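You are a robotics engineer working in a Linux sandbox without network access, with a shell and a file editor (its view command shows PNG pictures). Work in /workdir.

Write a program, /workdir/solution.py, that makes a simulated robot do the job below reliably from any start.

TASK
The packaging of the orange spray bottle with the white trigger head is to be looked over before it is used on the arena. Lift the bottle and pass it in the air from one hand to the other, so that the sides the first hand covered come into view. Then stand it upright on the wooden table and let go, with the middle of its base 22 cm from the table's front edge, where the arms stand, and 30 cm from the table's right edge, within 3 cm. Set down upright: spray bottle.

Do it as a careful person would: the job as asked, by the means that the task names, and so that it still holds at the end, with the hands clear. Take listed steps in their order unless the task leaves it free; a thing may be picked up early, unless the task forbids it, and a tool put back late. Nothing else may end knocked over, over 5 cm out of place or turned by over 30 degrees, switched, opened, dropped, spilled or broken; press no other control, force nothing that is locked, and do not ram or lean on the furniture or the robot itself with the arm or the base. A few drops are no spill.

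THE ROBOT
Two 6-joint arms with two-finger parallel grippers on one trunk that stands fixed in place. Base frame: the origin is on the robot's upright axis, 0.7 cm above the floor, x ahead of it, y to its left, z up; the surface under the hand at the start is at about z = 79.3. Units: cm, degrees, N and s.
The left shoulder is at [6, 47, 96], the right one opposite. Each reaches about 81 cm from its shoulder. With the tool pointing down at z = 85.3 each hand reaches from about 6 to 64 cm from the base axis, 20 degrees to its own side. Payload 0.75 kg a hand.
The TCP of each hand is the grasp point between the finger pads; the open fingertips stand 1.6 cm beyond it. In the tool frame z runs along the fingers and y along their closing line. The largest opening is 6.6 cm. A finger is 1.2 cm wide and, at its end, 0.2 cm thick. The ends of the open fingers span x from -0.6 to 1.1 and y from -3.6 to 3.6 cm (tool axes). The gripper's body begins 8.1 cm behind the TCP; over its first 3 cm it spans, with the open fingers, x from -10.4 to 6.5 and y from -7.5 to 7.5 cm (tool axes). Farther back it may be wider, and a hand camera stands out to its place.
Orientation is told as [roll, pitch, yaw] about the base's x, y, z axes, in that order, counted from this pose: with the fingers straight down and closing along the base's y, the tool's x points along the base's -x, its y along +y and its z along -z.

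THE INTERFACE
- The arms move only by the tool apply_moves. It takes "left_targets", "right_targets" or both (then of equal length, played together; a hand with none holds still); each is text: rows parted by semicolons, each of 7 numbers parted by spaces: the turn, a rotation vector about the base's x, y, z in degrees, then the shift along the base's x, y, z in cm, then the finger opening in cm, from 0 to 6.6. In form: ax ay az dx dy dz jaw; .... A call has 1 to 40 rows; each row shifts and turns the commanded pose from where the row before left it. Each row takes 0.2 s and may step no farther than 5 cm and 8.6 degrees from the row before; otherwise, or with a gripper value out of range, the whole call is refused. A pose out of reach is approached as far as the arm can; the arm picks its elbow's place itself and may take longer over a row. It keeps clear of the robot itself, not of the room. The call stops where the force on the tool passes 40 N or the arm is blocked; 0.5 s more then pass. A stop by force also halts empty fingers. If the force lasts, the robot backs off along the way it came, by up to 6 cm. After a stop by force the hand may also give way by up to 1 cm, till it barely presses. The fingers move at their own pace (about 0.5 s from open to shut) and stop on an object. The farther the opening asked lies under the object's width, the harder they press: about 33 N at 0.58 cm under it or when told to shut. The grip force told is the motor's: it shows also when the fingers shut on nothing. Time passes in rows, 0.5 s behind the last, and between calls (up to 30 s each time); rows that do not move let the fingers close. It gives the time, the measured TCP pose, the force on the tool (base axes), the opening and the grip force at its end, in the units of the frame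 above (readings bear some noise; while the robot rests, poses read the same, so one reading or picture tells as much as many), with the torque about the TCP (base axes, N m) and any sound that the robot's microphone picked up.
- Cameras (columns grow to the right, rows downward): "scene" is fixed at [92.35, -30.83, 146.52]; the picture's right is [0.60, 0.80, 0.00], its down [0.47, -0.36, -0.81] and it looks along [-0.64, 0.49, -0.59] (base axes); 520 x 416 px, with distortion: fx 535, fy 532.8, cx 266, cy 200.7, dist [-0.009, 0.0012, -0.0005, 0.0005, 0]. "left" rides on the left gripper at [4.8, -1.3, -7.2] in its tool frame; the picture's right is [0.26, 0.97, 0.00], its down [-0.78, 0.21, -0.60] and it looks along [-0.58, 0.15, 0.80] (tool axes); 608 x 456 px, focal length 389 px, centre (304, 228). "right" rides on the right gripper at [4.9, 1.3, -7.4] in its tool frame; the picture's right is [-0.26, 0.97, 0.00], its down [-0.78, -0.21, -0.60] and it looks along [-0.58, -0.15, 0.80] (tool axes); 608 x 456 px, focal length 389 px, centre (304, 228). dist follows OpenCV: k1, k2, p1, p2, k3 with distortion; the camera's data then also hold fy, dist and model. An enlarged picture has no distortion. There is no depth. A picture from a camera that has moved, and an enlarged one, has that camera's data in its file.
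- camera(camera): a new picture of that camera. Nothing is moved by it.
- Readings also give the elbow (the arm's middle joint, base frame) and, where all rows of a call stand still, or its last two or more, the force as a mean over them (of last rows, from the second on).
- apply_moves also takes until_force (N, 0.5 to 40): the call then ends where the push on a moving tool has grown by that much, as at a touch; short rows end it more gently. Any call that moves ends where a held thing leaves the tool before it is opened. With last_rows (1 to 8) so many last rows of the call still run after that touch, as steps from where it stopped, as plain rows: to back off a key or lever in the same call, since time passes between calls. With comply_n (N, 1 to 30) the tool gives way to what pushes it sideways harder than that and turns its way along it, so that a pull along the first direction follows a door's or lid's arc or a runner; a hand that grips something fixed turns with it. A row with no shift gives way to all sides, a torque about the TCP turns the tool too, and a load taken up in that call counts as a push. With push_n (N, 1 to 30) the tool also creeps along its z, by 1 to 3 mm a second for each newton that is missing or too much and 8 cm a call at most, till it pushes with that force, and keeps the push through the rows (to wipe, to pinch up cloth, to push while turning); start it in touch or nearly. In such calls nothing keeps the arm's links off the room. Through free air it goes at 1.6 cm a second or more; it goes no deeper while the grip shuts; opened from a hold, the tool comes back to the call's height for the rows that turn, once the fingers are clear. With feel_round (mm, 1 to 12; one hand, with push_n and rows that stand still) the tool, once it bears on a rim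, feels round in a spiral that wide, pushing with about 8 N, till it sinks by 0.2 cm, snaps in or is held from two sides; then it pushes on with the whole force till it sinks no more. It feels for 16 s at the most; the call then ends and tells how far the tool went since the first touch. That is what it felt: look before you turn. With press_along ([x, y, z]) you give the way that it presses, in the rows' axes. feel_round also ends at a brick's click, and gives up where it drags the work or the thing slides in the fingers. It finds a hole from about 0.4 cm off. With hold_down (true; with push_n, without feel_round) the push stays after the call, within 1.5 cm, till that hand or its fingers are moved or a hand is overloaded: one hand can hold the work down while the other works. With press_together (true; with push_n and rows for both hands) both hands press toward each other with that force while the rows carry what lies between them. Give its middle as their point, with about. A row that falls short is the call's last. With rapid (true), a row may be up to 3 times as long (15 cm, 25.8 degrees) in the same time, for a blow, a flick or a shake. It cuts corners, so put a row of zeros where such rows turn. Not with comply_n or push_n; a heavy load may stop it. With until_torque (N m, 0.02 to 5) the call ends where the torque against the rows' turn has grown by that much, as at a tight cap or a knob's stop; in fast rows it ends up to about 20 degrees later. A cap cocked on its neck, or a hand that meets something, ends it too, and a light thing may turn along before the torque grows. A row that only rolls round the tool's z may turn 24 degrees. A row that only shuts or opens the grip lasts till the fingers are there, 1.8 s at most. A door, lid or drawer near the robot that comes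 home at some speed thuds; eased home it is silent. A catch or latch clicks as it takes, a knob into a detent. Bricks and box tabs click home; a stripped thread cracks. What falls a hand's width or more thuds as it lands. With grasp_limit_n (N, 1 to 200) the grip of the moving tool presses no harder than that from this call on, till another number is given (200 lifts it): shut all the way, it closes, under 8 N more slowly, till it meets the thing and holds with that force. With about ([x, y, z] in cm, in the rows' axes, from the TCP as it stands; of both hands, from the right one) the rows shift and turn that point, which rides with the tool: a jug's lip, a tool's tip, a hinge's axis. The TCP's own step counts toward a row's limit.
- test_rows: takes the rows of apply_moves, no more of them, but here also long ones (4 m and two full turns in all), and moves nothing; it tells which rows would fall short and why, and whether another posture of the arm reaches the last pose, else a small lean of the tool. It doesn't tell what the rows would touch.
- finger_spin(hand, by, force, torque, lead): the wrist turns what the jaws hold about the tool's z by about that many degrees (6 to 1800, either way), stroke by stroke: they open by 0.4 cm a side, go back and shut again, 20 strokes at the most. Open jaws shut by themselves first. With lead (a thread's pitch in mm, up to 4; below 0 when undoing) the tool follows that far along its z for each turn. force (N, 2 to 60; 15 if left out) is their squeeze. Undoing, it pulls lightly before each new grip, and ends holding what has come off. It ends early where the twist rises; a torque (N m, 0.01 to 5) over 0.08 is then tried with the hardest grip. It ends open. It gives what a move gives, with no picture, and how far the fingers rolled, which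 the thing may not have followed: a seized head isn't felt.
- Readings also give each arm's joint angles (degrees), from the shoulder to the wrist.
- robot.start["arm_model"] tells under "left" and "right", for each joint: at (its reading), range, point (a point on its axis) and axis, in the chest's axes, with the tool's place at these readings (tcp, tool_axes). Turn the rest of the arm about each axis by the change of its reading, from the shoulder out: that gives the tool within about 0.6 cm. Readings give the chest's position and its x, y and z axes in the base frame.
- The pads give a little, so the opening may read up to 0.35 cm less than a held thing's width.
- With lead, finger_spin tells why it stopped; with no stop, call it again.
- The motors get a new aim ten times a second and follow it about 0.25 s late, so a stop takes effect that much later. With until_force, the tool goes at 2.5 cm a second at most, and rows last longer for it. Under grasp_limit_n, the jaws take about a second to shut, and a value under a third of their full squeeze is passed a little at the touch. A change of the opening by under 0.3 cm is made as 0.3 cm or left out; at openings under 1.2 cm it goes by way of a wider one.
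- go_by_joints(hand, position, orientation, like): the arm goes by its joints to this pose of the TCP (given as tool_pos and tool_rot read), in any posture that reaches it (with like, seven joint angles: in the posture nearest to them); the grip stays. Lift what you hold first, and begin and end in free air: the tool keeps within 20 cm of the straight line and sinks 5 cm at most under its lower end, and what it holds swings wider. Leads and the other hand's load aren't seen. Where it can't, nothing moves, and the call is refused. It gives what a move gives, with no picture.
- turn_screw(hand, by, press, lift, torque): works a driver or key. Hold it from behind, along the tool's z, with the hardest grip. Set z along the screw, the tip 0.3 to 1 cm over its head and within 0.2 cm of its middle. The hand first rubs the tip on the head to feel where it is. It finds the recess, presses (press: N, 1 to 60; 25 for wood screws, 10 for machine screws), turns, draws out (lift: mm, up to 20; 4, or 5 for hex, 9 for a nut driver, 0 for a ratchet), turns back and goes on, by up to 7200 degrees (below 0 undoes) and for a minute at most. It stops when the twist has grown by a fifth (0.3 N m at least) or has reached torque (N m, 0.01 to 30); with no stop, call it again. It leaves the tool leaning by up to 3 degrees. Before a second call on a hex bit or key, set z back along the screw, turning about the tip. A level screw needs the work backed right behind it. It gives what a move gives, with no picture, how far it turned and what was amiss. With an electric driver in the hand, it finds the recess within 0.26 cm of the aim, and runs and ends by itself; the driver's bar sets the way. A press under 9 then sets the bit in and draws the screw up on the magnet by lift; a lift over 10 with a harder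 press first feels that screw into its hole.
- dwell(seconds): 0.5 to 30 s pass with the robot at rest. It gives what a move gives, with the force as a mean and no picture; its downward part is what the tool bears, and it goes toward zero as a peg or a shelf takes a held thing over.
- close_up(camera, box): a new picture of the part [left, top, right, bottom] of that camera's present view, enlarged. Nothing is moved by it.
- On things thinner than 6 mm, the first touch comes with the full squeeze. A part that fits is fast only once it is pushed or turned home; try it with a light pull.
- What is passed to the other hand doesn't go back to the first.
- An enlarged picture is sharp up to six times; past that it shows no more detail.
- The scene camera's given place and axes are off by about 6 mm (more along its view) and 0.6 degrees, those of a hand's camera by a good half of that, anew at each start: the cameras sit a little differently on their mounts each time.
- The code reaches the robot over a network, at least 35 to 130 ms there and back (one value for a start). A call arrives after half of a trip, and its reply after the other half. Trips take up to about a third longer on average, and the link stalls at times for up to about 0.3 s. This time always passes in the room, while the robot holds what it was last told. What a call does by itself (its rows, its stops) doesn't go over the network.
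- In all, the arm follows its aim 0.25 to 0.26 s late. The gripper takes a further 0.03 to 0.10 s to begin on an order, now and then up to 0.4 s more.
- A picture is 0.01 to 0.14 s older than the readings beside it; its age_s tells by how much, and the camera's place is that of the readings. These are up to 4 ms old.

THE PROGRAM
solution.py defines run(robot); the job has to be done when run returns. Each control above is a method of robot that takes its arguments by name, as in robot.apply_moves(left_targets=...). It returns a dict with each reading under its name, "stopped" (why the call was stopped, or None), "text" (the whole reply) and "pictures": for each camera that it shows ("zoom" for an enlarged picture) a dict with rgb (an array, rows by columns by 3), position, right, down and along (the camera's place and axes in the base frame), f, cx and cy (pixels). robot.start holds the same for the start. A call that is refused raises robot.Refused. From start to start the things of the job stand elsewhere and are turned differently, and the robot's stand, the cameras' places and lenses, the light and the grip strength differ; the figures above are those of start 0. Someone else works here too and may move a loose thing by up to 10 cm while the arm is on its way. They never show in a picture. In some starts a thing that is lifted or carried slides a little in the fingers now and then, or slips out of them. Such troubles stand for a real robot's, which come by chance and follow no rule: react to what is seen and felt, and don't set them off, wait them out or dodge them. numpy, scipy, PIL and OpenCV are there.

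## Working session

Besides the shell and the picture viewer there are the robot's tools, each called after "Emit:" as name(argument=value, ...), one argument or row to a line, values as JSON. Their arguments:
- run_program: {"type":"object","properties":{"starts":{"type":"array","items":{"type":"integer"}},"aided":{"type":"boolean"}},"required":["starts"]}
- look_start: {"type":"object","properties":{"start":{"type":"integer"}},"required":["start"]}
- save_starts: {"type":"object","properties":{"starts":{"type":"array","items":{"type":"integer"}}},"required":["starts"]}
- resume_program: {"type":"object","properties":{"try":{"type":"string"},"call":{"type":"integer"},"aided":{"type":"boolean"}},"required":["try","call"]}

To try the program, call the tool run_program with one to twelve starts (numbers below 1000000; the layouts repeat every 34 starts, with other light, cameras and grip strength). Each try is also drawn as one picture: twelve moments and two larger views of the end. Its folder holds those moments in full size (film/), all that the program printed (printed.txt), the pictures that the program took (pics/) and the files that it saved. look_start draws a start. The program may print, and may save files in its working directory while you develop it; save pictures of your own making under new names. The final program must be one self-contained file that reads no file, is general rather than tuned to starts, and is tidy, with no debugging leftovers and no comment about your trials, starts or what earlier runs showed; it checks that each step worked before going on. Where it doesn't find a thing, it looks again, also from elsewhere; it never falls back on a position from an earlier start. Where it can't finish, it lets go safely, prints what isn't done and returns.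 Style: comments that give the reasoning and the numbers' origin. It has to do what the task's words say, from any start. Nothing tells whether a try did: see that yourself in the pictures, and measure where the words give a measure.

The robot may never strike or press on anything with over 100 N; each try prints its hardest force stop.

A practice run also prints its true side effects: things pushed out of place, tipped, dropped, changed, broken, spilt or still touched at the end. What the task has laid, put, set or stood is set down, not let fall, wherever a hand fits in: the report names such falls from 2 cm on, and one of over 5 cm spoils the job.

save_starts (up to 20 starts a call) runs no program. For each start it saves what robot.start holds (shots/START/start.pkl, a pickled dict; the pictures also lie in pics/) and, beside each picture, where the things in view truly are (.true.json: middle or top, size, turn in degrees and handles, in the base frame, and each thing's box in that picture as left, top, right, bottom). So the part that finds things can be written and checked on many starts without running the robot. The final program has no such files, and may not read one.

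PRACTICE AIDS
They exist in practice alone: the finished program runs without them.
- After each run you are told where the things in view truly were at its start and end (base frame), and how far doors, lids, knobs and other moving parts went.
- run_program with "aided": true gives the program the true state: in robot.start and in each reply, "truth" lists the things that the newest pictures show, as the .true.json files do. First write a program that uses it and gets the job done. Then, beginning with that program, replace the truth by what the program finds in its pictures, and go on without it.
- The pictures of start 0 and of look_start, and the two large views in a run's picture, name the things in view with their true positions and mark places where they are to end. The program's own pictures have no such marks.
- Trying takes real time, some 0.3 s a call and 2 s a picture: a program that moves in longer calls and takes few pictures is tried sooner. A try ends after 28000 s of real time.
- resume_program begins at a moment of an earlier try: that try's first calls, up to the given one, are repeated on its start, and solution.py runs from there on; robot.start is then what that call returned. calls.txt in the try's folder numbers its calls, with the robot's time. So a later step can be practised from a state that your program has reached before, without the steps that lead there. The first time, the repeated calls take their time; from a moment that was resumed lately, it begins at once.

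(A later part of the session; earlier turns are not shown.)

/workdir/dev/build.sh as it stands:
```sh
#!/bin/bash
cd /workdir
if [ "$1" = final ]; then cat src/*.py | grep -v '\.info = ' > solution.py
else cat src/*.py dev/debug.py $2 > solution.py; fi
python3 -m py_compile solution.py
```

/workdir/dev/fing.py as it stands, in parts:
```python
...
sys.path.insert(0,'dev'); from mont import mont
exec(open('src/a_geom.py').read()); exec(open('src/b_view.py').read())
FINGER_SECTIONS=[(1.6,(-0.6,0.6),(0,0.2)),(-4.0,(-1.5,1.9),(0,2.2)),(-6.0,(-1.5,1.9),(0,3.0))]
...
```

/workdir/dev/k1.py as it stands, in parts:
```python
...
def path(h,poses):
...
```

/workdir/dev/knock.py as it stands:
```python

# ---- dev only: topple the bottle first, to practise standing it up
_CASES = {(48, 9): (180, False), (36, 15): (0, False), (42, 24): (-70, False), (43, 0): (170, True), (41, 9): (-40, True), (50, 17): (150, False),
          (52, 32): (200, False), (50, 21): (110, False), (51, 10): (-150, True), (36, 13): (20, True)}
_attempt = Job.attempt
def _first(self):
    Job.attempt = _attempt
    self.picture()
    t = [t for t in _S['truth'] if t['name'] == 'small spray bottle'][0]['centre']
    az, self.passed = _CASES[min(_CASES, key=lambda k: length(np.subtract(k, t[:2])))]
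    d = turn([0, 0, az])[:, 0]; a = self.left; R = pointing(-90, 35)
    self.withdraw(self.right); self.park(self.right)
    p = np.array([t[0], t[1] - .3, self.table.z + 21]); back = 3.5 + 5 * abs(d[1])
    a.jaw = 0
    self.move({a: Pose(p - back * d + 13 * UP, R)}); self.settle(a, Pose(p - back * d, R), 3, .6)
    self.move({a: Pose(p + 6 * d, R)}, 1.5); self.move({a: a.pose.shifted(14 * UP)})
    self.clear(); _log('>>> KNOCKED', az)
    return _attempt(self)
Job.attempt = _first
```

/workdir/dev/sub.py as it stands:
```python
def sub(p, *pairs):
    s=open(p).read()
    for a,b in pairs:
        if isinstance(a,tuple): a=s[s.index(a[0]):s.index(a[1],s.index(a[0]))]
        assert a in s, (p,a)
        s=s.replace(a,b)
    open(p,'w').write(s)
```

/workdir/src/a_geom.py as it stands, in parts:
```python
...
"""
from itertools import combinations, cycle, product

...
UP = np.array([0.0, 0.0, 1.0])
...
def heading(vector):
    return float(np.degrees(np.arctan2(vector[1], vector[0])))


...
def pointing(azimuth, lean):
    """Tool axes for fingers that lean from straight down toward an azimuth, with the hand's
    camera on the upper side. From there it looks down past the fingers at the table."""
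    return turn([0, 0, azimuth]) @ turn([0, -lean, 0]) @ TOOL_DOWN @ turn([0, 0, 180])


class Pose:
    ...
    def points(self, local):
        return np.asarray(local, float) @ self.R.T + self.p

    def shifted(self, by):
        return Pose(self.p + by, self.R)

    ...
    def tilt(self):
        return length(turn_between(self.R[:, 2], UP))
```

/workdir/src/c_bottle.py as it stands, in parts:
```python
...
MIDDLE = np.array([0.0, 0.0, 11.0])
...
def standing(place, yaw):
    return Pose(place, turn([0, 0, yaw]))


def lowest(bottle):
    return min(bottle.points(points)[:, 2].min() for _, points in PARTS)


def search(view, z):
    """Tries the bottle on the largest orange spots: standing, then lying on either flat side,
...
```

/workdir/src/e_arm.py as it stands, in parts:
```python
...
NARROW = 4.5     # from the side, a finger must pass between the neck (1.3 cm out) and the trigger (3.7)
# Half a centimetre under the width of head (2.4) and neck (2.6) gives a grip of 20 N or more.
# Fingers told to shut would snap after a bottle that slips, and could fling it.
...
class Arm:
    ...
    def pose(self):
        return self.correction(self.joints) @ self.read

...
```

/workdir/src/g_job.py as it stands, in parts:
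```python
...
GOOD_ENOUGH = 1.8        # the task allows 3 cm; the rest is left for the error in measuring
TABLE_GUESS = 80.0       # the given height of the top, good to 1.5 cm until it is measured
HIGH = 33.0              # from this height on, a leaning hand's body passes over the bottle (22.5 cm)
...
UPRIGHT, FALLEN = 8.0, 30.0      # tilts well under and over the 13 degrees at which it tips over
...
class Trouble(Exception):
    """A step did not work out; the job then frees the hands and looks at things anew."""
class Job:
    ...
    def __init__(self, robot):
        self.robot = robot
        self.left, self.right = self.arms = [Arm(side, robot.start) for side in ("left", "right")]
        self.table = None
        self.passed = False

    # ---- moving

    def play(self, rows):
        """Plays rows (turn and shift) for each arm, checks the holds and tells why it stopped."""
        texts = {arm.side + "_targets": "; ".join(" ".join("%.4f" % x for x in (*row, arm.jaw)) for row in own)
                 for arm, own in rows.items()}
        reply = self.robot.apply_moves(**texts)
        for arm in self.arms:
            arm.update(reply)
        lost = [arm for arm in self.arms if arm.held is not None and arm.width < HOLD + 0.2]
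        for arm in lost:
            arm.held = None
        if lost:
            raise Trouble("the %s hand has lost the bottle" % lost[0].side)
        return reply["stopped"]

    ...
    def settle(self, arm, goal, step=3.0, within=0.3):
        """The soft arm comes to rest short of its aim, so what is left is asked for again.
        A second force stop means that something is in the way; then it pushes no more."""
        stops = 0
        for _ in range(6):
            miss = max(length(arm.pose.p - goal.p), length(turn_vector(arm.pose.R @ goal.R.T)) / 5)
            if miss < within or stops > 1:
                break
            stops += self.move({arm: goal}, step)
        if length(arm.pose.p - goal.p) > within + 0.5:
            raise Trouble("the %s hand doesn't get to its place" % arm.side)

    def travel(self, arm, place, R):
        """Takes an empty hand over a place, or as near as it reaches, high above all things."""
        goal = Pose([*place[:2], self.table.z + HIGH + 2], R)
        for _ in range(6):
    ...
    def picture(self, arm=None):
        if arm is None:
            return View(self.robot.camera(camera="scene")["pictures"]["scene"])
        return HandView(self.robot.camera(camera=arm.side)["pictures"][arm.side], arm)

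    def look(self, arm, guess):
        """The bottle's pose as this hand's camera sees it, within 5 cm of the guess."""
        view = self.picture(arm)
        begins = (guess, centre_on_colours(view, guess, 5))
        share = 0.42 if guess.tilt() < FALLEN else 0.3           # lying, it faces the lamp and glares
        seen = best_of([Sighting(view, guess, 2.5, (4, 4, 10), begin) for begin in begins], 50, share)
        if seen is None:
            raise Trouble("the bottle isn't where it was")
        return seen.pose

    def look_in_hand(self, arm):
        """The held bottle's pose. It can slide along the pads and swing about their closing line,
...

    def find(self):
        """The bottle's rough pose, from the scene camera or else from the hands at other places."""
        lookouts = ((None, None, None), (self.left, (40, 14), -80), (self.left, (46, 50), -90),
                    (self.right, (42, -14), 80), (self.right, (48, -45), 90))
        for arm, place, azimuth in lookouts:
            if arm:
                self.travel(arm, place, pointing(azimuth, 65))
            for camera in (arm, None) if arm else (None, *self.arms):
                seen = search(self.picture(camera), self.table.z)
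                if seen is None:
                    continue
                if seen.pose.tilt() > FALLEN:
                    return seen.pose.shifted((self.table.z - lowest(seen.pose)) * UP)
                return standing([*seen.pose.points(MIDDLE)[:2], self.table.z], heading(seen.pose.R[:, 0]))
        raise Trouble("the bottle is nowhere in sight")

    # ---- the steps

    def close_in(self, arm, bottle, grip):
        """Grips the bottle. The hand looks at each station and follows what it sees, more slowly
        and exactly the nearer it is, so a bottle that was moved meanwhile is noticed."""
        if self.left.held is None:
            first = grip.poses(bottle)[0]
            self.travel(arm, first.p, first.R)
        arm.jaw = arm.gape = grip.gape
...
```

```bash
cd /workdir && python3 - <<'E'
import sys; sys.path.insert(0,'dev')
from sub import sub
sub('src/a_geom.py',("combinations, cycle, product","combinations, cycle, islice, product"))
sub('src/g_job.py',
(("    def find(self):","    # ---- the steps"),'''    def sightings(self):
        """The bottle as one camera after another sees it: from where they are, then from elsewhere."""
        lookouts = ((None, None, None), (self.left, (40, 14), -80), (self.left, (46, 50), -90),
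                    (self.right, (42, -14), 80), (self.right, (48, -45), 90))
        for arm, place, azimuth in lookouts:
            if arm:
                self.travel(arm, place, pointing(azimuth, 65))
            for camera in (arm, None) if arm else (None, *self.arms):
                seen = search(self.picture(camera), self.table.z)
                if seen is not None:
                    yield seen.pose

    def find(self):
        """The bottle's rough pose. Each time that it then wasn't there, a further camera is asked."""
        poses = list(islice(self.sightings(), self.misses + 1))
        if not poses:
            raise Trouble("the bottle is nowhere in sight")
        bottle = poses[-1]
        if bottle.tilt() > FALLEN:
            return bottle.shifted((self.table.z - lowest(bottle)) * UP)
        return standing([*bottle.points(MIDDLE)[:2], self.table.z], heading(bottle.R[:, 0]))

'''),
("        self.passed = False\n\n","        self.passed = False\n        self.misses = 0          # close looks that found no bottle, since it was last in a hand\n\n"),
("        if seen is None:\n            raise Trouble(\"the bottle isn't","        if seen is None:\n            self.misses += 1\n            raise Trouble(\"the bottle isn't"),
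("% arm.side)\n        return self.look_in_hand(arm)\n\n    def take","% arm.side)\n        self.misses = 0\n        return self.look_in_hand(arm)\n\n    def take"))
E
for s in 12 14 16 17 18 19 20; do grep -B1 -A1 -E " l [0-9]+ \[.* 7\.[0-9]\] " runs/022_start$s/log.txt | head -3 | cut -c1-200; grep -A3 -E " l [0-9]+ \[.* 7\.[0-9]\] " runs/022_start$s/log.txt | grep look | head -1 | cut -c1-200; done
```

```text
  look 33 left BAD 17 0.33 0.89 mid [56.8 24.8 91.3] foot 80.1 yaw 110 tilt [0.5 1.1] tcp [ 0.6 -0.2 20. ] | TRUE mid [57.6 24.3 91.3] foot 80.0 yaw 111 tilt 0
#34 43s l 9 [-0.  -0.   7.6] -> [ 57.7  25.7 104.3] F [  1.   0. -15.] w 2.4 16.3 
#35 45s l 5 [-0.3  0.   3.8] -> [ 57.6  25.8 107.9] F [  0.  -1. -14.] w 2.4 16.4 
  look 36 left BAD 14 0.27 0.88 mid [57.  24.7 98.6] foot 87.4 yaw 110 tilt [0.5 1. ] tcp [ 0.6 -0.2 20. ] | TRUE mid [57.9 24.3 98.5] foot 87.3 yaw 111 tilt 0
  look 34 left  45 0.87 0.96 mid [45.1 26.7 92.2] foot 80.9 yaw 112 tilt [1.  0.4] tcp [ 0.1 -0.2 20.1] | TRUE mid [45.1 27.  92. ] foot 80.7 yaw 114 tilt 0
#35 45s l 9 [0.3 0.2 7.2] -> [ 43.8  25.7 104.6] F [  0.   1. -16.] w 2.38 23.7 
#36 46s l 4 [ 0.2 -0.   2.6] -> [ 44.1  25.6 107. ] F [  0.   1. -16.] w 2.38 23.6 
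  look 37 left  51 0.94 0.98 mid [45.5 26.6 99.4] foot 88.1 yaw 112 tilt [0.7 0.1] tcp [ 0.1 -0.2 20.1] | TRUE mid [45.4 26.9 99.2] foot 88.0 yaw 113 tilt 0
  look 36 left  50 0.81 0.87 mid [46.7 11.8 90.9] foot 79.6 yaw 85 tilt [-0.2 -1.4] tcp [ 0.1 -0.5 20.3] | TRUE mid [47.1 11.7 90.4] foot 79.1 yaw 85 tilt 1
#37 47s l 9 [-0.1 -0.   7.5] -> [ 48.   12.2 104.2] F [  2.  -1. -14.] w 2.38 31.9 
#38 48s l 5 [-0.4 -0.   3.7] -> [ 47.7  12.2 107.8] F [  3.  -2. -14.] w 2.38 32.3 
  look 39 left  49 0.80 0.85 mid [46.8 11.7 98.3] foot 87.0 yaw 85 tilt [-0.3 -1.1] tcp [ 0.1 -0.5 20.4] | TRUE mid [47.2 11.6 97.7] foot 86.4 yaw 85 tilt 1
  look 34 left  48 0.84 0.92 mid [34.1 19.2 91.3] foot 80.1 yaw 96 tilt [ 0.7 -0.3] tcp [ 0.3  0.2 20.2] | TRUE mid [34.  18.8 91.3] foot 80.0 yaw 96 tilt 0
#35 43s l 9 [-0.3 -0.2  7.7] -> [ 34.9  19.5 106.4] F [  2.  -2. -13.] w 2.37 32.6 
#36 44s l 4 [-0.1 -0.   2.3] -> [ 34.9  19.3 108.5] F [  2.  -2. -15.] w 2.37 33.1 
  look 37 left  46 0.84 0.92 mid [34.2 19.1 98.7] foot 87.4 yaw 96 tilt [ 0.9 -0.2] tcp [ 0.3  0.1 20.2] | TRUE mid [34.1 18.5 98.5] foot 87.2 yaw 95 tilt 1
  look 33 left  47 0.80 0.89 mid [50.2 18.1 91.6] foot 80.3 yaw 89 tilt [ 0.2 -0.1] tcp [ 0.3 -0.1 20.5] | TRUE mid [50.5 18.3 91.3] foot 80.0 yaw 89 tilt 0
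#34 42s l 9 [-0.3 -0.   7.5] -> [ 51.7  19.2 106. ] F [  6.  -1. -13.] w 2.38 24.8 
#35 44s l 5 [-0.6 -0.   3.5] -> [ 51.4  19.2 109.5] F [  4.  -1. -14.] w 2.38 24.5 
  look 36 left  47 0.81 0.90 mid [50.5 18.1 99. ] foot 87.7 yaw 89 tilt [0.4 0.1] tcp [ 0.4 -0.1 20.5] | TRUE mid [50.7 18.3 98.6] foot 87.4 yaw 89 tilt 0
  look 34 left  56 1.00 1.00 mid [42.3  7.6 90.9] foot 79.7 yaw 88 tilt [ 1.1 -0.5] tcp [ 0.2  0.3 20.2] | TRUE mid [42.9  7.5 90.5] foot 79.3 yaw 89 tilt 0
#35 43s l 9 [-0.2 -0.1  7.7] -> [ 44.3   8.3 104.7] F [  1.  -1. -16.] w 2.38 14.7 
#36 44s l 5 [-0.6  0.1  3.6] -> [ 43.8   8.3 108.3] F [  0.  -2. -15.] w 2.38 15.0 
  look 37 left  54 1.00 1.00 mid [42.4  7.5 98.4] foot 87.1 yaw 88 tilt [ 1.1 -0.2] tcp [ 0.2  0.2 20.2] | TRUE mid [42.9  7.3 97.8] foot 86.5 yaw 88 tilt 1
  look 34 left  33 0.75 0.88 mid [49.5 16.7 90.4] foot 79.2 yaw 96 tilt [-1.5 -1. ] tcp [ 0.3 -0.3 20.3] | TRUE mid [49.7 17.6 90.3] foot 79.0 yaw 92 tilt 0
#35 42s l 9 [-0.1 -0.   7.5] -> [ 50.1  17.5 103.9] F [  3.  -0. -15.] w 2.37 30.1 
#36 44s l 5 [-0.3  0.1  3.5] -> [ 50.1  17.5 107.3] F [  4.  -1. -14.] w 2.37 30.6 
  look 37 left  32 0.76 0.92 mid [49.7 16.6 97.8] foot 86.6 yaw 97 tilt [-1.5 -0.9] tcp [ 0.2 -0.3 20.3] | TRUE mid [50.  17.2 97.6] foot 86.2 yaw 96 tilt 2
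```

```bash
cd /workdir && python3 - <<'E'
import sys; sys.path.insert(0,'dev')
from sub import sub
sub('dev/knock.py',("(36, 15): (0, False)","(36, 15): (180, False), (34, 20): (185, False), (47, 12.5): (0, False)"))
sub('src/e_arm.py',("gives a grip of 20 N or more.","gives a firm grip, about 25 N."))
E
dev/build.sh dev dev/knock.py
```

```text
(no output)
```

Emit:
run_program(
  starts=[4,17,16],
  aided=true,
)

```text
start 4: the program ran to its end; ended at 202 s after 160 calls; force stops 0; side effects: none; picture: runs/023_start4/film.png
truly, at the start (base frame, cm): small spray bottle middle [36.1, 15.0, 90.6], turned -86.0 degrees; table front strip top [37.1, 32.9, 79.4], turned -86.0 degrees; small spray bottle trigger middle [35.9, 18.0, 97.4], turned to -0.0 degrees (shut 0.0, open 20.0); blue armour brick middle [58.5, 21.9, 83.6], turned 14.0 degrees; trophy cup middle [60.3, -10.5, 84.6], turned -96.0 degrees; white flipper toy robot rear wheels middle [58.9, 22.0, 80.5], turned to -0.0 degrees (shut 0.0, open 360.0); white flipper toy robot middle [62.5, 22.9, 81.3], turned 14.0 degrees; red score dial middle [63.0, -23.0, 81.1], turned to 0.0 degrees (shut 0.0, open 200.0); blue score dial middle [63.7, -32.1, 81.1], turned to 0.0 degrees (shut 0.0, open 200.0)
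truly, at the end (base frame, cm): small spray bottle middle [48.1, -10.2, 90.6], turned -116.0 degrees; table front strip top [37.1, 32.9, 79.4], turned -86.0 degrees; small spray bottle trigger middle [49.4, -7.4, 97.4], turned to -0.0 degrees (shut 0.0, open 20.0); blue armour brick middle [58.5, 21.9, 83.6], turned 14.0 degrees; white flipper toy robot rear wheels middle [58.9, 22.0, 80.5], turned to -0.0 degrees (shut 0.0, open 360.0); white flipper toy robot middle [62.5, 22.9, 81.3], turned 14.0 degrees; blue score dial middle [63.7, -32.1, 81.1], turned to 0.0 degrees (shut 0.0, open 200.0)
truly, parts that move: small spray bottle trigger turns from 0 (shut) to 20 (open) degrees: -0 at the start, -0 to -0 on the way, -0 at the end; white flipper toy robot rear wheels turns from 0 (shut) to 360 (open) degrees: -0 at the start, -0 to -0 on the way, -0 at the end; red score dial turns from 0 (shut) to 200 (open) degrees: 0 at the start, 0 to 0 on the way, 0 at the end; blue score dial turns from 0 (shut) to 200 (open) degrees: 0 at the start, 0 to 0 on the way, 0 at the end; grey scoop of the white robot turns from 0 (shut) to 70 (open) degrees: -0 at the start, -0 to -0 on the way, -0 at the end; white flipper toy robot front wheels turns from 0 (shut) to 360 (open) degrees: -0 at the start, -0 to -0 on the way, -0 at the end; green flipper toy robot rear wheels turns from 0 (shut) to 360 (open) degrees: -0 at the start, -0 to -0 on the way, -0 at the end; grey scoop of the green robot turns from 0 (shut) to 70 (open) degrees: -0 at the start, -0 to -0 on the way, -0 at the end
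Trouble: the left hand has lost the bottle
Trouble: the left hand has lost the bottle
The bottle stands 21.7 cm from the front edge and 29.9 cm from the right edge.
Done: the bottle was passed from hand to hand and stands at its place.

start 17: the program ran to its end; ended at 169 s after 129 calls; force stops 0; side effects: none; picture: runs/023_start17/film.png
truly, at the start (base frame, cm): small spray bottle middle [33.8, 19.6, 91.3], turned -84.0 degrees; table front strip top [37.6, 35.1, 80.0], turned -84.0 degrees; small spray bottle trigger middle [33.5, 22.7, 98.0], turned to -0.0 degrees (shut 0.0, open 20.0); blue armour brick middle [59.3, 24.7, 84.2], turned 16.0 degrees; trophy cup middle [61.9, -7.7, 85.3], turned -94.0 degrees; white flipper toy robot rear wheels middle [59.7, 24.8, 81.2], turned to -0.0 degrees (shut 0.0, open 360.0); white flipper toy robot middle [63.2, 25.8, 81.9], turned 16.0 degrees; grey scoop of the white robot middle [64.9, 26.2, 82.5], turned to -0.0 degrees (shut 0.0, open 70.0); red score dial middle [64.9, -20.2, 81.7], turned to 0.0 degrees (shut 0.0, open 200.0)
truly, at the end (base frame, cm): small spray bottle middle [49.9, -7.7, 91.3], turned -116.0 degrees; table front strip top [37.6, 35.1, 80.0], turned -84.0 degrees; small spray bottle trigger middle [51.2, -4.9, 98.0], turned to -0.0 degrees (shut 0.0, open 20.0)
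truly, parts that move: small spray bottle trigger turns from 0 (shut) to 20 (open) degrees: -0 at the start, -0 to -0 on the way, -0 at the end; white flipper toy robot rear wheels turns from 0 (shut) to 360 (open) degrees: -0 at the start, -0 to -0 on the way, -0 at the end; grey scoop of the white robot turns from 0 (shut) to 70 (open) degrees: -0 at the start, -0 to -0 on the way, -0 at the end; red score dial turns from 0 (shut) to 200 (open) degrees: 0 at the start, 0 to 0 on the way, 0 at the end; white flipper toy robot front wheels turns from 0 (shut) to 360 (open) degrees: -0 at the start, -0 to -0 on the way, -0 at the end; green flipper toy robot rear wheels turns from 0 (shut) to 360 (open) degrees: -0 at the start, -0 to -0 on the way, -0 at the end; blue score dial turns from 0 (shut) to 200 (open) degrees: 0 at the start, 0 to 0 on the way, 0 at the end
The bottle stands 21.8 cm from the front edge and 30.1 cm from the right edge.
Done: the bottle was passed from hand to hand and stands at its place.

start 16: the program ran to its end; ended at 139 s after 63 calls; force stops 0; side effects: spray tipped; white flipper was pushed out of place; picture: runs/023_start16/film.png
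truly, at the start (base frame, cm): small spray bottle middle [47.4, 12.5, 90.4], turned -95.0 degrees; table front strip top [43.5, 28.7, 79.1], turned -95.0 degrees; trophy cup middle [59.6, -17.9, 84.4], turned -105.0 degrees; grey flywheel middle [74.9, 69.2, 83.5], turned to 0.0 degrees (shut 0.0, open 360.0); small spray bottle trigger middle [47.7, 15.6, 97.1], turned to -0.0 degrees (shut 0.0, open 20.0); blue armour brick middle [68.8, 51.3, 83.3], turned 20.0 degrees; red score dial middle [60.3, -30.7, 80.8], turned to 0.0 degrees (shut 0.0, open 200.0); green flipper toy robot rear wheels middle [69.2, 51.5, 80.3], turned to -0.0 degrees (shut 0.0, open 360.0); green flipper toy robot middle [72.7, 52.7, 81.0], turned 20.0 degrees; grey scoop of the green robot middle [74.2, 53.3, 81.6], turned to -0.0 degrees (shut 0.0, open 70.0); green flipper toy robot front wheels middle [73.3, 53.0, 80.3], turned to -0.0 degrees (shut 0.0, open 360.0); blue score dial middle [59.5, -39.8, 80.8], turned to 0.0 degrees (shut 0.0, open 200.0)
truly, at the end (base frame, cm): small spray bottle middle [65.9, 10.5, 81.3], turned -110.0 degrees; table front strip top [43.5, 28.7, 79.1], turned -95.0 degrees; blue score dial middle [59.5, -39.8, 80.8], turned to 0.0 degrees (shut 0.0, open 200.0); red score dial middle [60.3, -30.7, 80.8], turned to 0.0 degrees (shut 0.0, open 200.0); trophy cup middle [59.6, -17.9, 84.4], turned -105.0 degrees
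truly, parts that move: grey flywheel turns from 0 (shut) to 360 (open) degrees: 0 at the start, 0 to 0 on the way, 0 at the end; small spray bottle trigger turns from 0 (shut) to 20 (open) degrees: -0 at the start, -0 to -0 on the way, -0 at the end; red score dial turns from 0 (shut) to 200 (open) degrees: 0 at the start, 0 to 0 on the way, 0 at the end; green flipper toy robot rear wheels turns from 0 (shut) to 360 (open) degrees: -0 at the start, -0 to -0 on the way, -0 at the end; grey scoop of the green robot turns from 0 (shut) to 70 (open) degrees: -0 at the start, -0 to -0 on the way, -0 at the end; green flipper toy robot front wheels turns from 0 (shut) to 360 (open) degrees: -0 at the start, -0 to -0 on the way, -0 at the end; blue score dial turns from 0 (shut) to 200 (open) degrees: 0 at the start, 0 to 0 on the way, 0 at the end; white flipper toy robot rear wheels turns from 0 (shut) to 360 (open) degrees: -0 at the start, -0 to -0 on the way, -0 at the end
Trouble: the bottle is out of reach
Trouble: the bottle is out of reach
Trouble: the bottle is out of reach
Trouble: the bottle is out of reach
Trouble: the bottle is out of reach
Not done: the bottle is neither passed from hand to hand nor stood at its place.
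```

```bash
cd /workdir && python3 - <<'E'
import sys; sys.path.insert(0,'dev')
from sub import sub
sub('src/g_job.py',("# the given height of the top, good","# about the given height of the top, good"),
('''        texts = {arm.side + "_targets": "; ".join(" ".join("%.4f" % x for x in (*row, arm.jaw)) for row in own)
                 for arm, own in rows.items()}
''','''        texts = {}
        for arm, own in rows.items():
            lines = (" ".join("%.4f" % x for x in (*row, arm.jaw)) for row in own)
            texts[arm.side + "_targets"] = "; ".join(lines)
'''))
E
dev/build.sh final; md5sum solution.py; tail -3 solution.py; ls runs/023_start4 | grep -v fit_; ls runs | sed 's/.*start//' | sort -n | uniq | tr '\n' ' '
```

```text
8367cfe2fc0b2bbb8bd2f5e7fe95765d  solution.py

def run(robot):
    Job(robot).run()
calls.txt
film
film.png
log.pkl
log.txt
pics
printed.txt
solution.py
0 1 2 3 4 5 6 7 8 9 10 11 12 13 14 15 16 17 18 19 20 21 22 32 
```

Emit:
run_program(
  starts=[57,58,59,61,62,63,64,65,66,67],
)

```text
start 57: the program ran to its end; ended at 88 s after 75 calls; force stops 0; side effects: none; picture: runs/024_start57/film.png
truly, at the start (base frame, cm): small spray bottle middle [37.9, 12.8, 92.0], turned -89.0 degrees; table front strip top [37.7, 33.7, 80.7], turned -89.0 degrees; small spray bottle trigger middle [37.9, 15.9, 98.8], turned to -0.0 degrees (shut 0.0, open 20.0); blue armour brick middle [58.3, 21.3, 84.9], turned 11.0 degrees; white flipper toy robot rear wheels middle [58.7, 21.4, 81.9], turned to -0.0 degrees (shut 0.0, open 360.0); white flipper toy robot middle [62.3, 22.1, 82.6], turned 11.0 degrees; trophy cup middle [58.1, -11.2, 86.0], turned -99.0 degrees; grey scoop of the white robot middle [64.0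, 22.4, 83.2], turned to -0.0 degrees (shut 0.0, open 70.0); red score dial middle [59.9, -23.9, 82.4], turned to 0.0 degrees (shut 0.0, open 200.0)
truly, at the end (base frame, cm): small spray bottle middle [46.1, -10.1, 92.0], turned -106.0 degrees; table front strip top [37.7, 33.7, 80.7], turned -89.0 degrees; small spray bottle trigger middle [46.9, -7.1, 98.8], turned to -0.0 degrees (shut 0.0, open 20.0); blue armour brick middle [58.3, 21.3, 84.9], turned 11.0 degrees; blue score dial middle [60.0, -33.0, 82.4], turned to 0.0 degrees (shut 0.0, open 200.0); red score dial middle [59.9, -23.9, 82.4], turned to 0.0 degrees (shut 0.0, open 200.0); white flipper toy robot rear wheels middle [58.7, 21.4, 81.9], turned to -0.0 degrees (shut 0.0, open 360.0); white flipper toy robot middle [62.3, 22.1, 82.6], turned 11.0 degrees; grey scoop of the white robot middle [64.0, 22.4, 83.2], turned to -0.0 degrees (shut 0.0, open 70.0)
truly, parts that move: small spray bottle trigger turns from 0 (shut) to 20 (open) degrees: -0 at the start, -0 to -0 on the way, -0 at the end; white flipper toy robot rear wheels turns from 0 (shut) to 360 (open) degrees: -0 at the start, -0 to -0 on the way, -0 at the end; grey scoop of the white robot turns from 0 (shut) to 70 (open) degrees: -0 at the start, -0 to -0 on the way, -0 at the end; red score dial turns from 0 (shut) to 200 (open) degrees: 0 at the start, 0 to 0 on the way, 0 at the end; blue score dial turns from 0 (shut) to 200 (open) degrees: 0 at the start, 0 to 0 on the way, 0 at the end; white flipper toy robot front wheels turns from 0 (shut) to 360 (open) degrees: -0 at the start, -0 to -0 on the way, -0 at the end
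The bottle stands 22.0 cm from the front edge and 29.8 cm from the right edge.
Done: the bottle was passed from hand to hand and stands at its place.

start 58: the program ran to its end; ended at 95 s after 73 calls; force stops 0; side effects: none; picture: runs/024_start58/film.png
truly, at the start (base frame, cm): small spray bottle middle [46.0, 7.9, 90.4], turned -89.0 degrees; table front strip top [41.0, 27.5, 79.2], turned -89.0 degrees; small spray bottle trigger middle [46.0, 10.9, 97.2], turned to -0.0 degrees (shut 0.0, open 20.0); trophy cup middle [61.5, -17.3, 84.5], turned -99.0 degrees; yellow armour brick middle [64.2, 72.2, 83.4], turned -19.0 degrees; red score dial middle [63.4, -30.0, 80.9], turned to 0.0 degrees (shut 0.0, open 200.0); red spinner toy robot rear wheels middle [64.6, 72.1, 80.3], turned to 0.0 degrees (shut 0.0, open 360.0); blue armour brick middle [64.0, 52.4, 83.4], turned 26.0 degrees; grey flywheel middle [68.3, 70.8, 83.6], turned to 0.0 degrees (shut 0.0, open 360.0); red spinner toy robot middle [67.5, 71.1, 81.3], turned -19.0 degrees; green flipper toy robot rear wheels middle [64.4, 52.6, 80.3], turned to -0.0 degrees (shut 0.0, open 360.0); red spinner toy robot front wheels middle [68.7, 70.6, 80.3], turned to 0.0 degrees (shut 0.0, open 360.0); green flipper toy robot middle [67.7, 54.2, 81.1], turned 26.0 degrees; grey scoop of the green robot middle [69.2, 54.9, 81.6], turned to -0.0 degrees (shut 0.0, open 70.0); green flipper toy robot front wheels middle [68.3, 54.5, 80.3], turned to -0.0 degrees (shut 0.0, open 360.0); blue armour brick middle [61.7, 15.2, 83.4], turned 11.0 degrees
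truly, at the end (base frame, cm): small spray bottle middle [49.4, -15.2, 90.4], turned -116.0 degrees; table front strip top [41.0, 27.5, 79.2], turned -89.0 degrees; small spray bottle trigger middle [50.7, -12.4, 97.2], turned to -0.0 degrees (shut 0.0, open 20.0); blue score dial middle [63.5, -39.1, 80.9], turned to 0.0 degrees (shut 0.0, open 200.0); red score dial middle [63.4, -30.0, 80.9], turned to 0.0 degrees (shut 0.0, open 200.0); blue armour brick middle [64.0, 52.4, 83.4], turned 26.0 degrees; trophy cup middle [61.5, -17.3, 84.5], turned -99.0 degrees
truly, parts that move: small spray bottle trigger turns from 0 (shut) to 20 (open) degrees: -0 at the start, -0 to -0 on the way, -0 at the end; red score dial turns from 0 (shut) to 200 (open) degrees: 0 at the start, 0 to 0 on the way, 0 at the end; red spinner toy robot rear wheels turns from 0 (shut) to 360 (open) degrees: 0 at the start, 0 to 0 on the way, 0 at the end; grey flywheel turns from 0 (shut) to 360 (open) degrees: 0 at the start, 0 to 0 on the way, 0 at the end; green flipper toy robot rear wheels turns from 0 (shut) to 360 (open) degrees: -0 at the start, -0 to -0 on the way, -0 at the end; red spinner toy robot front wheels turns from 0 (shut) to 360 (open) degrees: 0 at the start, 0 to 0 on the way, 0 at the end; grey scoop of the green robot turns from 0 (shut) to 70 (open) degrees: -0 at the start, -0 to -0 on the way, -0 at the end; green flipper toy robot front wheels turns from 0 (shut) to 360 (open) degrees: -0 at the start, -0 to -0 on the way, -0 at the end
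The bottle stands 21.8 cm from the front edge and 31.1 cm from the right edge.
Done: the bottle was passed from hand to hand and stands at its place.

start 59: the program ran to its end; ended at 90 s after 76 calls; force stops 0; side effects: none; picture: runs/024_start59/film.png
truly, at the start (base frame, cm): small spray bottle middle [47.2, 16.5, 91.7], turned -91.0 degrees; table front strip top [36.7, 31.9, 80.4], turned -91.0 degrees; trophy cup middle [55.8, -13.4, 85.7], turned -101.0 degrees; yellow armour brick middle [61.2, 76.0, 84.6], turned -21.0 degrees; red score dial middle [57.3, -26.2, 82.1], turned to 0.0 degrees (shut 0.0, open 200.0); red spinner toy robot rear wheels middle [61.6, 75.9, 81.6], turned to 0.0 degrees (shut 0.0, open 360.0); blue armour brick middle [60.4, 56.2, 84.6], turned 24.0 degrees; small spray bottle trigger middle [47.2, 19.5, 98.5], turned to -0.0 degrees (shut 0.0, open 20.0); grey flywheel middle [65.3, 74.4, 84.9], turned to 0.0 degrees (shut 0.0, open 360.0); red spinner toy robot middle [64.5, 74.7, 82.6], turned -21.0 degrees; blue score dial middle [57.1, -35.3, 82.1], turned to 0.0 degrees (shut 0.0, open 200.0); green flipper toy robot rear wheels middle [60.8, 56.4, 81.6], turned to -0.0 degrees (shut 0.0, open 360.0); red spinner toy robot front wheels middle [65.7, 74.3, 81.6], turned to 0.0 degrees (shut 0.0, open 360.0); green flipper toy robot middle [64.2, 57.9, 82.4], turned 24.0 degrees; grey scoop of the green robot middle [65.7, 58.6, 82.9], turned to -0.0 degrees (shut 0.0, open 70.0); green flipper toy robot front wheels middle [64.8, 58.2, 81.6], turned to -0.0 degrees (shut 0.0, open 360.0)
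truly, at the end (base frame, cm): small spray bottle middle [43.6, -12.0, 91.7], turned -96.0 degrees; table front strip top [36.7, 31.9, 80.4], turned -91.0 degrees; small spray bottle trigger middle [43.9, -8.9, 98.5], turned to -0.0 degrees (shut 0.0, open 20.0); blue score dial middle [57.1, -35.3, 82.1], turned to 0.0 degrees (shut 0.0, open 200.0); red score dial middle [57.3, -26.2, 82.1], turned to 0.0 degrees (shut 0.0, open 200.0); blue armour brick middle [57.0, 19.0, 84.6], turned 9.0 degrees; trophy cup middle [55.8, -13.4, 85.7], turned -101.0 degrees; white flipper toy robot rear wheels middle [57.4, 19.1, 81.6], turned to -0.0 degrees (shut 0.0, open 360.0); blue armour brick middle [60.4, 56.2, 84.6], turned 24.0 degrees; white flipper toy robot middle [61.0, 19.7, 82.4], turned 9.0 degrees; grey scoop of the white robot middle [62.7, 19.9, 82.9], turned to -0.0 degrees (shut 0.0, open 70.0)
truly, parts that move: red score dial turns from 0 (shut) to 200 (open) degrees: 0 at the start, 0 to 0 on the way, 0 at the end; red spinner toy robot rear wheels turns from 0 (shut) to 360 (open) degrees: 0 at the start, 0 to 0 on the way, 0 at the end; small spray bottle trigger turns from 0 (shut) to 20 (open) degrees: -0 at the start, -0 to -0 on the way, -0 at the end; grey flywheel turns from 0 (shut) to 360 (open) degrees: 0 at the start, 0 to 0 on the way, 0 at the end; blue score dial turns from 0 (shut) to 200 (open) degrees: 0 at the start, 0 to 0 on the way, 0 at the end; green flipper toy robot rear wheels turns from 0 (shut) to 360 (open) degrees: -0 at the start, -0 to -0 on the way, -0 at the end; red spinner toy robot front wheels turns from 0 (shut) to 360 (open) degrees: 0 at the start, 0 to 0 on the way, 0 at the end; grey scoop of the green robot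 turns from 0 (shut) to 70 (open) degrees: -0 at the start, -0 to -0 on the way, -0 at the end
The bottle stands 21.9 cm from the front edge and 29.8 cm from the right edge.
Done: the bottle was passed from hand to hand and stands at its place.

start 61: the program ran to its end; ended at 134 s after 111 calls; force stops 0; side effects: none; picture: runs/024_start61/film.png
truly, at the start (base frame, cm): small spray bottle middle [37.5, 18.0, 90.3], turned -85.0 degrees; table front strip top [38.1, 32.6, 79.1], turned -85.0 degrees; small spray bottle trigger middle [37.3, 21.1, 97.1], turned to -0.0 degrees (shut 0.0, open 20.0); trophy cup middle [61.6, -10.7, 84.3], turned -95.0 degrees; red score dial middle [64.4, -23.2, 80.7], turned to 0.0 degrees (shut 0.0, open 200.0); blue armour brick middle [59.6, 21.7, 83.2], turned 15.0 degrees; blue score dial middle [65.1, -32.3, 80.7], turned to 0.0 degrees (shut 0.0, open 200.0); white flipper toy robot rear wheels middle [60.0, 21.8, 80.2], turned to -0.0 degrees (shut 0.0, open 360.0)
truly, at the end (base frame, cm): small spray bottle middle [49.6, -10.3, 90.3], turned -115.0 degrees; table front strip top [38.1, 32.6, 79.1], turned -85.0 degrees; small spray bottle trigger middle [50.9, -7.6, 97.1], turned to -0.0 degrees (shut 0.0, open 20.0); blue armour brick middle [59.6, 21.7, 83.2], turned 15.0 degrees; white flipper toy robot rear wheels middle [60.0, 21.8, 80.2], turned to -0.0 degrees (shut 0.0, open 360.0); blue score dial middle [65.1, -32.3, 80.7], turned to 0.0 degrees (shut 0.0, open 200.0); white flipper toy robot middle [63.5, 22.7, 81.0], turned 15.0 degrees
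truly, parts that move: small spray bottle trigger turns from 0 (shut) to 20 (open) degrees: -0 at the start, -0 to -0 on the way, -0 at the end; red score dial turns from 0 (shut) to 200 (open) degrees: 0 at the start, 0 to 0 on the way, 0 at the end; blue score dial turns from 0 (shut) to 200 (open) degrees: 0 at the start, 0 to 0 on the way, 0 at the end; white flipper toy robot rear wheels turns from 0 (shut) to 360 (open) degrees: -0 at the start, -0 to -0 on the way, -0 at the end; grey scoop of the white robot turns from 0 (shut) to 70 (open) degrees: -0 at the start, -0 to -0 on the way, -0 at the end; white flipper toy robot front wheels turns from 0 (shut) to 360 (open) degrees: -0 at the start, -0 to -0 on the way, -0 at the end; green flipper toy robot rear wheels turns from 0 (shut) to 360 (open) degrees: -0 at the start, -0 to -0 on the way, -0 at the end
Trouble: the left hand has lost the bottle
Trouble: the left hand has lost the bottle
The bottle stands 21.9 cm from the front edge and 30.2 cm from the right edge.
Done: the bottle was passed from hand to hand and stands at its place.

start 62: the program ran to its end; ended at 236 s after 202 calls; force stops 0; side effects: none; picture: runs/024_start62/film.png
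truly, at the start (base frame, cm): small spray bottle middle [48.9, 31.4, 92.2], turned -85.0 degrees; table front strip top [39.8, 38.4, 81.0], turned -85.0 degrees; small spray bottle trigger middle [48.7, 34.4, 99.0], turned to -0.0 degrees (shut 0.0, open 20.0); blue armour brick middle [61.4, 27.6, 85.1], turned 15.0 degrees; white flipper toy robot rear wheels middle [61.7, 27.7, 82.1], turned to -0.0 degrees (shut 0.0, open 360.0); white flipper toy robot middle [65.3, 28.7, 82.9], turned 15.0 degrees; grey scoop of the white robot middle [66.9, 29.1, 83.4], turned to -0.0 degrees (shut 0.0, open 70.0); white flipper toy robot front wheels middle [66.0, 28.8, 82.1], turned to -0.0 degrees (shut 0.0, open 360.0); trophy cup middle [63.6, -4.8, 86.2], turned -95.0 degrees
truly, at the end (base frame, cm): small spray bottle middle [52.0, -5.0, 92.2], turned -115.0 degrees; table front strip top [39.8, 38.4, 81.0], turned -85.0 degrees; blue armour brick middle [61.4, 27.6, 85.1], turned 15.0 degrees; small spray bottle trigger middle [53.3, -2.3, 99.0], turned to -0.0 degrees (shut 0.0, open 20.0); white flipper toy robot rear wheels middle [61.7, 27.7, 82.1], turned to -0.0 degrees (shut 0.0, open 360.0); white flipper toy robot middle [65.3, 28.7, 82.9], turned 15.0 degrees; grey scoop of the white robot middle [66.9, 29.1, 83.4], turned to -0.0 degrees (shut 0.0, open 70.0); white flipper toy robot front wheels middle [66.0, 28.8, 82.1], turned to -0.0 degrees (shut 0.0, open 360.0)
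truly, parts that move: small spray bottle trigger turns from 0 (shut) to 20 (open) degrees: -0 at the start, -0 to -0 on the way, -0 at the end; white flipper toy robot rear wheels turns from 0 (shut) to 360 (open) degrees: -0 at the start, -0 to -0 on the way, -0 at the end; grey scoop of the white robot turns from 0 (shut) to 70 (open) degrees: -0 at the start, -0 to -0 on the way, -0 at the end; white flipper toy robot front wheels turns from 0 (shut) to 360 (open) degrees: -0 at the start, -0 to -0 on the way, -0 at the end; red score dial turns from 0 (shut) to 200 (open) degrees: 0 at the start, 0 to 0 on the way, 0 at the end; blue score dial turns from 0 (shut) to 200 (open) degrees: 0 at the start, 0 to 0 on the way, 0 at the end; green flipper toy robot rear wheels turns from 0 (shut) to 360 (open) degrees: -0 at the start, -0 to -0 on the way, -0 at the end
Trouble: the left hand has lost the bottle
The bottle stands 20.8 cm from the front edge and 28.3 cm from the right edge.
Trouble: the bottle doesn't stand as it should
The bottle stands 20.2 cm from the front edge and 27.1 cm from the right edge.
Trouble: the bottle doesn't stand as it should
The bottle stands 20.4 cm from the front edge and 27.3 cm from the right edge.
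Trouble: the bottle doesn't stand as it should
The bottle stands 22.0 cm from the front edge and 29.7 cm from the right edge.
Done: the bottle was passed from hand to hand and stands at its place.

start 63: the program ran to its end; ended at 102 s after 81 calls; force stops 0; side effects: none; picture: runs/024_start63/film.png
truly, at the start (base frame, cm): small spray bottle middle [41.9, 19.6, 90.9], turned -87.0 degrees; table front strip top [39.2, 34.5, 79.7], turned -87.0 degrees; small spray bottle trigger middle [41.7, 22.6, 97.7], turned to -0.0 degrees (shut 0.0, open 20.0); blue armour brick middle [60.4, 23.0, 83.8], turned 13.0 degrees; white flipper toy robot rear wheels middle [60.8, 23.1, 80.8], turned to -0.0 degrees (shut 0.0, open 360.0); white flipper toy robot middle [64.4, 24.0, 81.6], turned 13.0 degrees; grey scoop of the white robot middle [66.0, 24.3, 82.1], turned to -0.0 degrees (shut 0.0, open 70.0); white flipper toy robot front wheels middle [65.1, 24.1, 80.8], turned to -0.0 degrees (shut 0.0, open 360.0); trophy cup middle [61.5, -9.4, 84.9], turned -97.0 degrees
truly, at the end (base frame, cm): small spray bottle middle [49.6, -9.2, 90.9], turned -115.0 degrees; table front strip top [39.2, 34.5, 79.7], turned -87.0 degrees; small spray bottle trigger middle [50.9, -6.4, 97.7], turned to -0.0 degrees (shut 0.0, open 20.0); blue armour brick middle [60.4, 23.0, 83.8], turned 13.0 degrees; white flipper toy robot rear wheels middle [60.8, 23.1, 80.8], turned to -0.0 degrees (shut 0.0, open 360.0); blue score dial middle [64.4, -31.1, 81.4], turned to 0.0 degrees (shut 0.0, open 200.0)
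truly, parts that move: small spray bottle trigger turns from 0 (shut) to 20 (open) degrees: -0 at the start, -0 to -0 on the way, -0 at the end; white flipper toy robot rear wheels turns from 0 (shut) to 360 (open) degrees: -0 at the start, -0 to -0 on the way, -0 at the end; grey scoop of the white robot turns from 0 (shut) to 70 (open) degrees: -0 at the start, -0 to -0 on the way, -0 at the end; white flipper toy robot front wheels turns from 0 (shut) to 360 (open) degrees: -0 at the start, -0 to -0 on the way, -0 at the end; red score dial turns from 0 (shut) to 200 (open) degrees: 0 at the start, 0 to 0 on the way, 0 at the end; blue score dial turns from 0 (shut) to 200 (open) degrees: 0 at the start, 0 to 0 on the way, 0 at the end; green flipper toy robot rear wheels turns from 0 (shut) to 360 (open) degrees: -0 at the start, -0 to -0 on the way, -0 at the end
The bottle stands 21.9 cm from the front edge and 29.5 cm from the right edge.
Done: the bottle was passed from hand to hand and stands at its place.

start 64: the program ran to its end; ended at 93 s after 76 calls; force stops 0; side effects: none; picture: runs/024_start64/film.png
truly, at the start (base frame, cm): small spray bottle middle [43.4, 2.4, 91.9], turned -87.0 degrees; table front strip top [41.0, 33.2, 80.6], turned -87.0 degrees; small spray bottle trigger middle [43.2, 5.5, 98.7], turned to -0.0 degrees (shut 0.0, open 20.0); blue armour brick middle [62.1, 21.7, 84.8], turned 13.0 degrees; white flipper toy robot rear wheels middle [62.5, 21.7, 81.8], turned to -0.0 degrees (shut 0.0, open 360.0); trophy cup middle [63.1, -10.8, 85.9], turned -97.0 degrees; red score dial middle [65.5, -23.4, 82.3], turned to 0.0 degrees (shut 0.0, open 200.0); white flipper toy robot middle [66.1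, 22.6, 82.6], turned 13.0 degrees; blue score dial middle [65.9, -32.5, 82.3], turned to 0.0 degrees (shut 0.0, open 200.0); white flipper toy robot front wheels middle [66.8, 22.7, 81.8], turned to -0.0 degrees (shut 0.0, open 360.0); grey scoop of the white robot middle [67.8, 22.9, 83.1], turned to -0.0 degrees (shut 0.0, open 70.0)
truly, at the end (base frame, cm): small spray bottle middle [51.1, -10.5, 91.9], turned -116.0 degrees; table front strip top [41.0, 33.2, 80.6], turned -87.0 degrees; small spray bottle trigger middle [52.5, -7.7, 98.7], turned to -0.0 degrees (shut 0.0, open 20.0); blue armour brick middle [62.1, 21.7, 84.8], turned 13.0 degrees
truly, parts that move: small spray bottle trigger turns from 0 (shut) to 20 (open) degrees: -0 at the start, -0 to -0 on the way, -0 at the end; white flipper toy robot rear wheels turns from 0 (shut) to 360 (open) degrees: -0 at the start, -0 to -0 on the way, -0 at the end; red score dial turns from 0 (shut) to 200 (open) degrees: 0 at the start, 0 to 0 on the way, 0 at the end; blue score dial turns from 0 (shut) to 200 (open) degrees: 0 at the start, 0 to 0 on the way, 0 at the end; white flipper toy robot front wheels turns from 0 (shut) to 360 (open) degrees: -0 at the start, -0 to -0 on the way, -0 at the end; grey scoop of the white robot turns from 0 (shut) to 70 (open) degrees: -0 at the start, -0 to -0 on the way, -0 at the end; green flipper toy robot rear wheels turns from 0 (shut) to 360 (open) degrees: -0 at the start, -0 to -0 on the way, -0 at the end
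The bottle stands 21.7 cm from the front edge and 29.6 cm from the right edge.
Done: the bottle was passed from hand to hand and stands at its place.

start 65: the program ran to its end; ended at 91 s after 74 calls; force stops 0; side effects: none; picture: runs/024_start65/film.png
truly, at the start (base frame, cm): small spray bottle middle [40.8, 10.4, 92.0], turned -89.0 degrees; table front strip top [42.6, 33.8, 80.7], turned -89.0 degrees; small spray bottle trigger middle [40.8, 13.4, 98.8], turned to -0.0 degrees (shut 0.0, open 20.0); blue armour brick middle [63.4, 21.8, 84.9], turned 11.0 degrees; white flipper toy robot rear wheels middle [63.8, 21.9, 81.9], turned to -0.0 degrees (shut 0.0, open 360.0); white flipper toy robot middle [67.5, 22.6, 82.6], turned 11.0 degrees; white flipper toy robot front wheels middle [68.1, 22.7, 81.9], turned to -0.0 degrees (shut 0.0, open 360.0); grey scoop of the white robot middle [69.1, 22.9, 83.2], turned to -0.0 degrees (shut 0.0, open 70.0); trophy cup middle [63.6, -10.7, 86.0], turned -99.0 degrees
truly, at the end (base frame, cm): small spray bottle middle [51.6, -9.5, 92.0], turned -115.0 degrees; table front strip top [42.6, 33.8, 80.7], turned -89.0 degrees; small spray bottle trigger middle [52.9, -6.7, 98.8], turned to -0.0 degrees (shut 0.0, open 20.0); blue armour brick middle [63.4, 21.8, 84.9], turned 11.0 degrees; blue score dial middle [65.8, -32.5, 82.4], turned to 0.0 degrees (shut 0.0, open 200.0)
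truly, parts that move: small spray bottle trigger turns from 0 (shut) to 20 (open) degrees: -0 at the start, -0 to -0 on the way, -0 at the end; white flipper toy robot rear wheels turns from 0 (shut) to 360 (open) degrees: -0 at the start, -0 to -0 on the way, -0 at the end; white flipper toy robot front wheels turns from 0 (shut) to 360 (open) degrees: -0 at the start, -0 to -0 on the way, -0 at the end; grey scoop of the white robot turns from 0 (shut) to 70 (open) degrees: -0 at the start, -0 to -0 on the way, -0 at the end; red score dial turns from 0 (shut) to 200 (open) degrees: 0 at the start, 0 to 0 on the way, 0 at the end; blue score dial turns from 0 (shut) to 200 (open) degrees: 0 at the start, 0 to 0 on the way, 0 at the end
The bottle stands 22.0 cm from the front edge and 30.3 cm from the right edge.
Done: the bottle was passed from hand to hand and stands at its place.

start 66: the program ran to its end; ended at 129 s after 92 calls; force stops 0; side effects: none; picture: runs/024_start66/film.png
truly, at the start (base frame, cm): small spray bottle middle [47.1, 2.0, 91.1], turned -97.0 degrees; table front strip top [45.4, 21.2, 79.9], turned -97.0 degrees; small spray bottle trigger middle [47.4, 5.1, 97.9], turned to -0.0 degrees (shut 0.0, open 20.0); blue armour brick middle [64.4, 6.3, 84.1], turned 3.0 degrees; white flipper toy robot rear wheels middle [64.8, 6.4, 81.1], turned to -0.0 degrees (shut 0.0, open 360.0); trophy cup middle [59.9, -25.8, 85.2], turned -107.0 degrees; white flipper toy robot middle [68.4, 6.6, 81.8], turned 3.0 degrees; white flipper toy robot front wheels middle [69.1, 6.6, 81.1], turned to -0.0 degrees (shut 0.0, open 360.0); grey scoop of the white robot middle [70.1, 6.7, 82.4], turned to -0.0 degrees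 (shut 0.0, open 70.0); red score dial middle [60.2, -38.7, 81.6], turned to 0.0 degrees (shut 0.0, open 200.0); blue score dial middle [59.1, -47.7, 81.6], turned to 0.0 degrees (shut 0.0, open 200.0)
truly, at the end (base frame, cm): small spray bottle middle [47.5, -23.7, 91.2], turned -106.0 degrees; table front strip top [45.4, 21.2, 79.9], turned -97.0 degrees; small spray bottle trigger middle [48.3, -20.8, 97.9], turned to -0.0 degrees (shut 0.0, open 20.0); trophy cup middle [59.9, -25.8, 85.2], turned -107.0 degrees; red score dial middle [60.2, -38.7, 81.6], turned to 0.0 degrees (shut 0.0, open 200.0)
truly, parts that move: small spray bottle trigger turns from 0 (shut) to 20 (open) degrees: -0 at the start, -0 to -0 on the way, -0 at the end; white flipper toy robot rear wheels turns from 0 (shut) to 360 (open) degrees: -0 at the start, -0 to -0 on the way, -0 at the end; white flipper toy robot front wheels turns from 0 (shut) to 360 (open) degrees: -0 at the start, -0 to -0 on the way, -0 at the end; grey scoop of the white robot turns from 0 (shut) to 70 (open) degrees: -0 at the start, -0 to -0 on the way, -0 at the end; red score dial turns from 0 (shut) to 200 (open) degrees: 0 at the start, 0 to 0 on the way, 0 at the end; blue score dial turns from 0 (shut) to 200 (open) degrees: 0 at the start, 0 to 0 on the way, 0 at the end; green flipper toy robot rear wheels turns from 0 (shut) to 360 (open) degrees: -0 at the start, -0 to -0 on the way, -0 at the end
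Trouble: the left hand has lost the bottle
The bottle stands 21.8 cm from the front edge and 29.3 cm from the right edge.
Done: the bottle was passed from hand to hand and stands at its place.

start 67: the program ran to its end; ended at 89 s after 74 calls; force stops 0; side effects: none; picture: runs/024_start67/film.png
truly, at the start (base frame, cm): small spray bottle middle [47.3, 22.5, 92.1], turned -90.0 degrees; table front strip top [43.1, 30.7, 80.9], turned -90.0 degrees; small spray bottle trigger middle [47.3, 25.5, 98.9], turned to -0.0 degrees (shut 0.0, open 20.0); blue armour brick middle [63.7, 18.2, 85.0], turned 10.0 degrees; trophy cup middle [63.1, -14.3, 86.1], turned -100.0 degrees; white flipper toy robot rear wheels middle [64.1, 18.3, 82.0], turned to -0.0 degrees (shut 0.0, open 360.0)
truly, at the end (base frame, cm): small spray bottle middle [51.1, -13.4, 92.1], turned -115.0 degrees; table front strip top [43.1, 30.7, 80.9], turned -90.0 degrees; small spray bottle trigger middle [52.4, -10.6, 98.9], turned to -0.0 degrees (shut 0.0, open 20.0); blue score dial middle [64.8, -36.1, 82.6], turned to 0.0 degrees (shut 0.0, open 200.0)
truly, parts that move: small spray bottle trigger turns from 0 (shut) to 20 (open) degrees: -0 at the start, -0 to -0 on the way, -0 at the end; white flipper toy robot rear wheels turns from 0 (shut) to 360 (open) degrees: -0 at the start, -0 to -0 on the way, -0 at the end; red score dial turns from 0 (shut) to 200 (open) degrees: 0 at the start, 0 to 0 on the way, 0 at the end; grey scoop of the white robot turns from 0 (shut) to 70 (open) degrees: -0 at the start, -0 to -0 on the way, -0 at the end; white flipper toy robot front wheels turns from 0 (shut) to 360 (open) degrees: -0 at the start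, -0 to -0 on the way, -0 at the end; blue score dial turns from 0 (shut) to 200 (open) degrees: 0 at the start, 0 to 0 on the way, 0 at the end
The bottle stands 21.7 cm from the front edge and 29.7 cm from the right edge.
Done: the bottle was passed from hand to hand and stands at its place.
```

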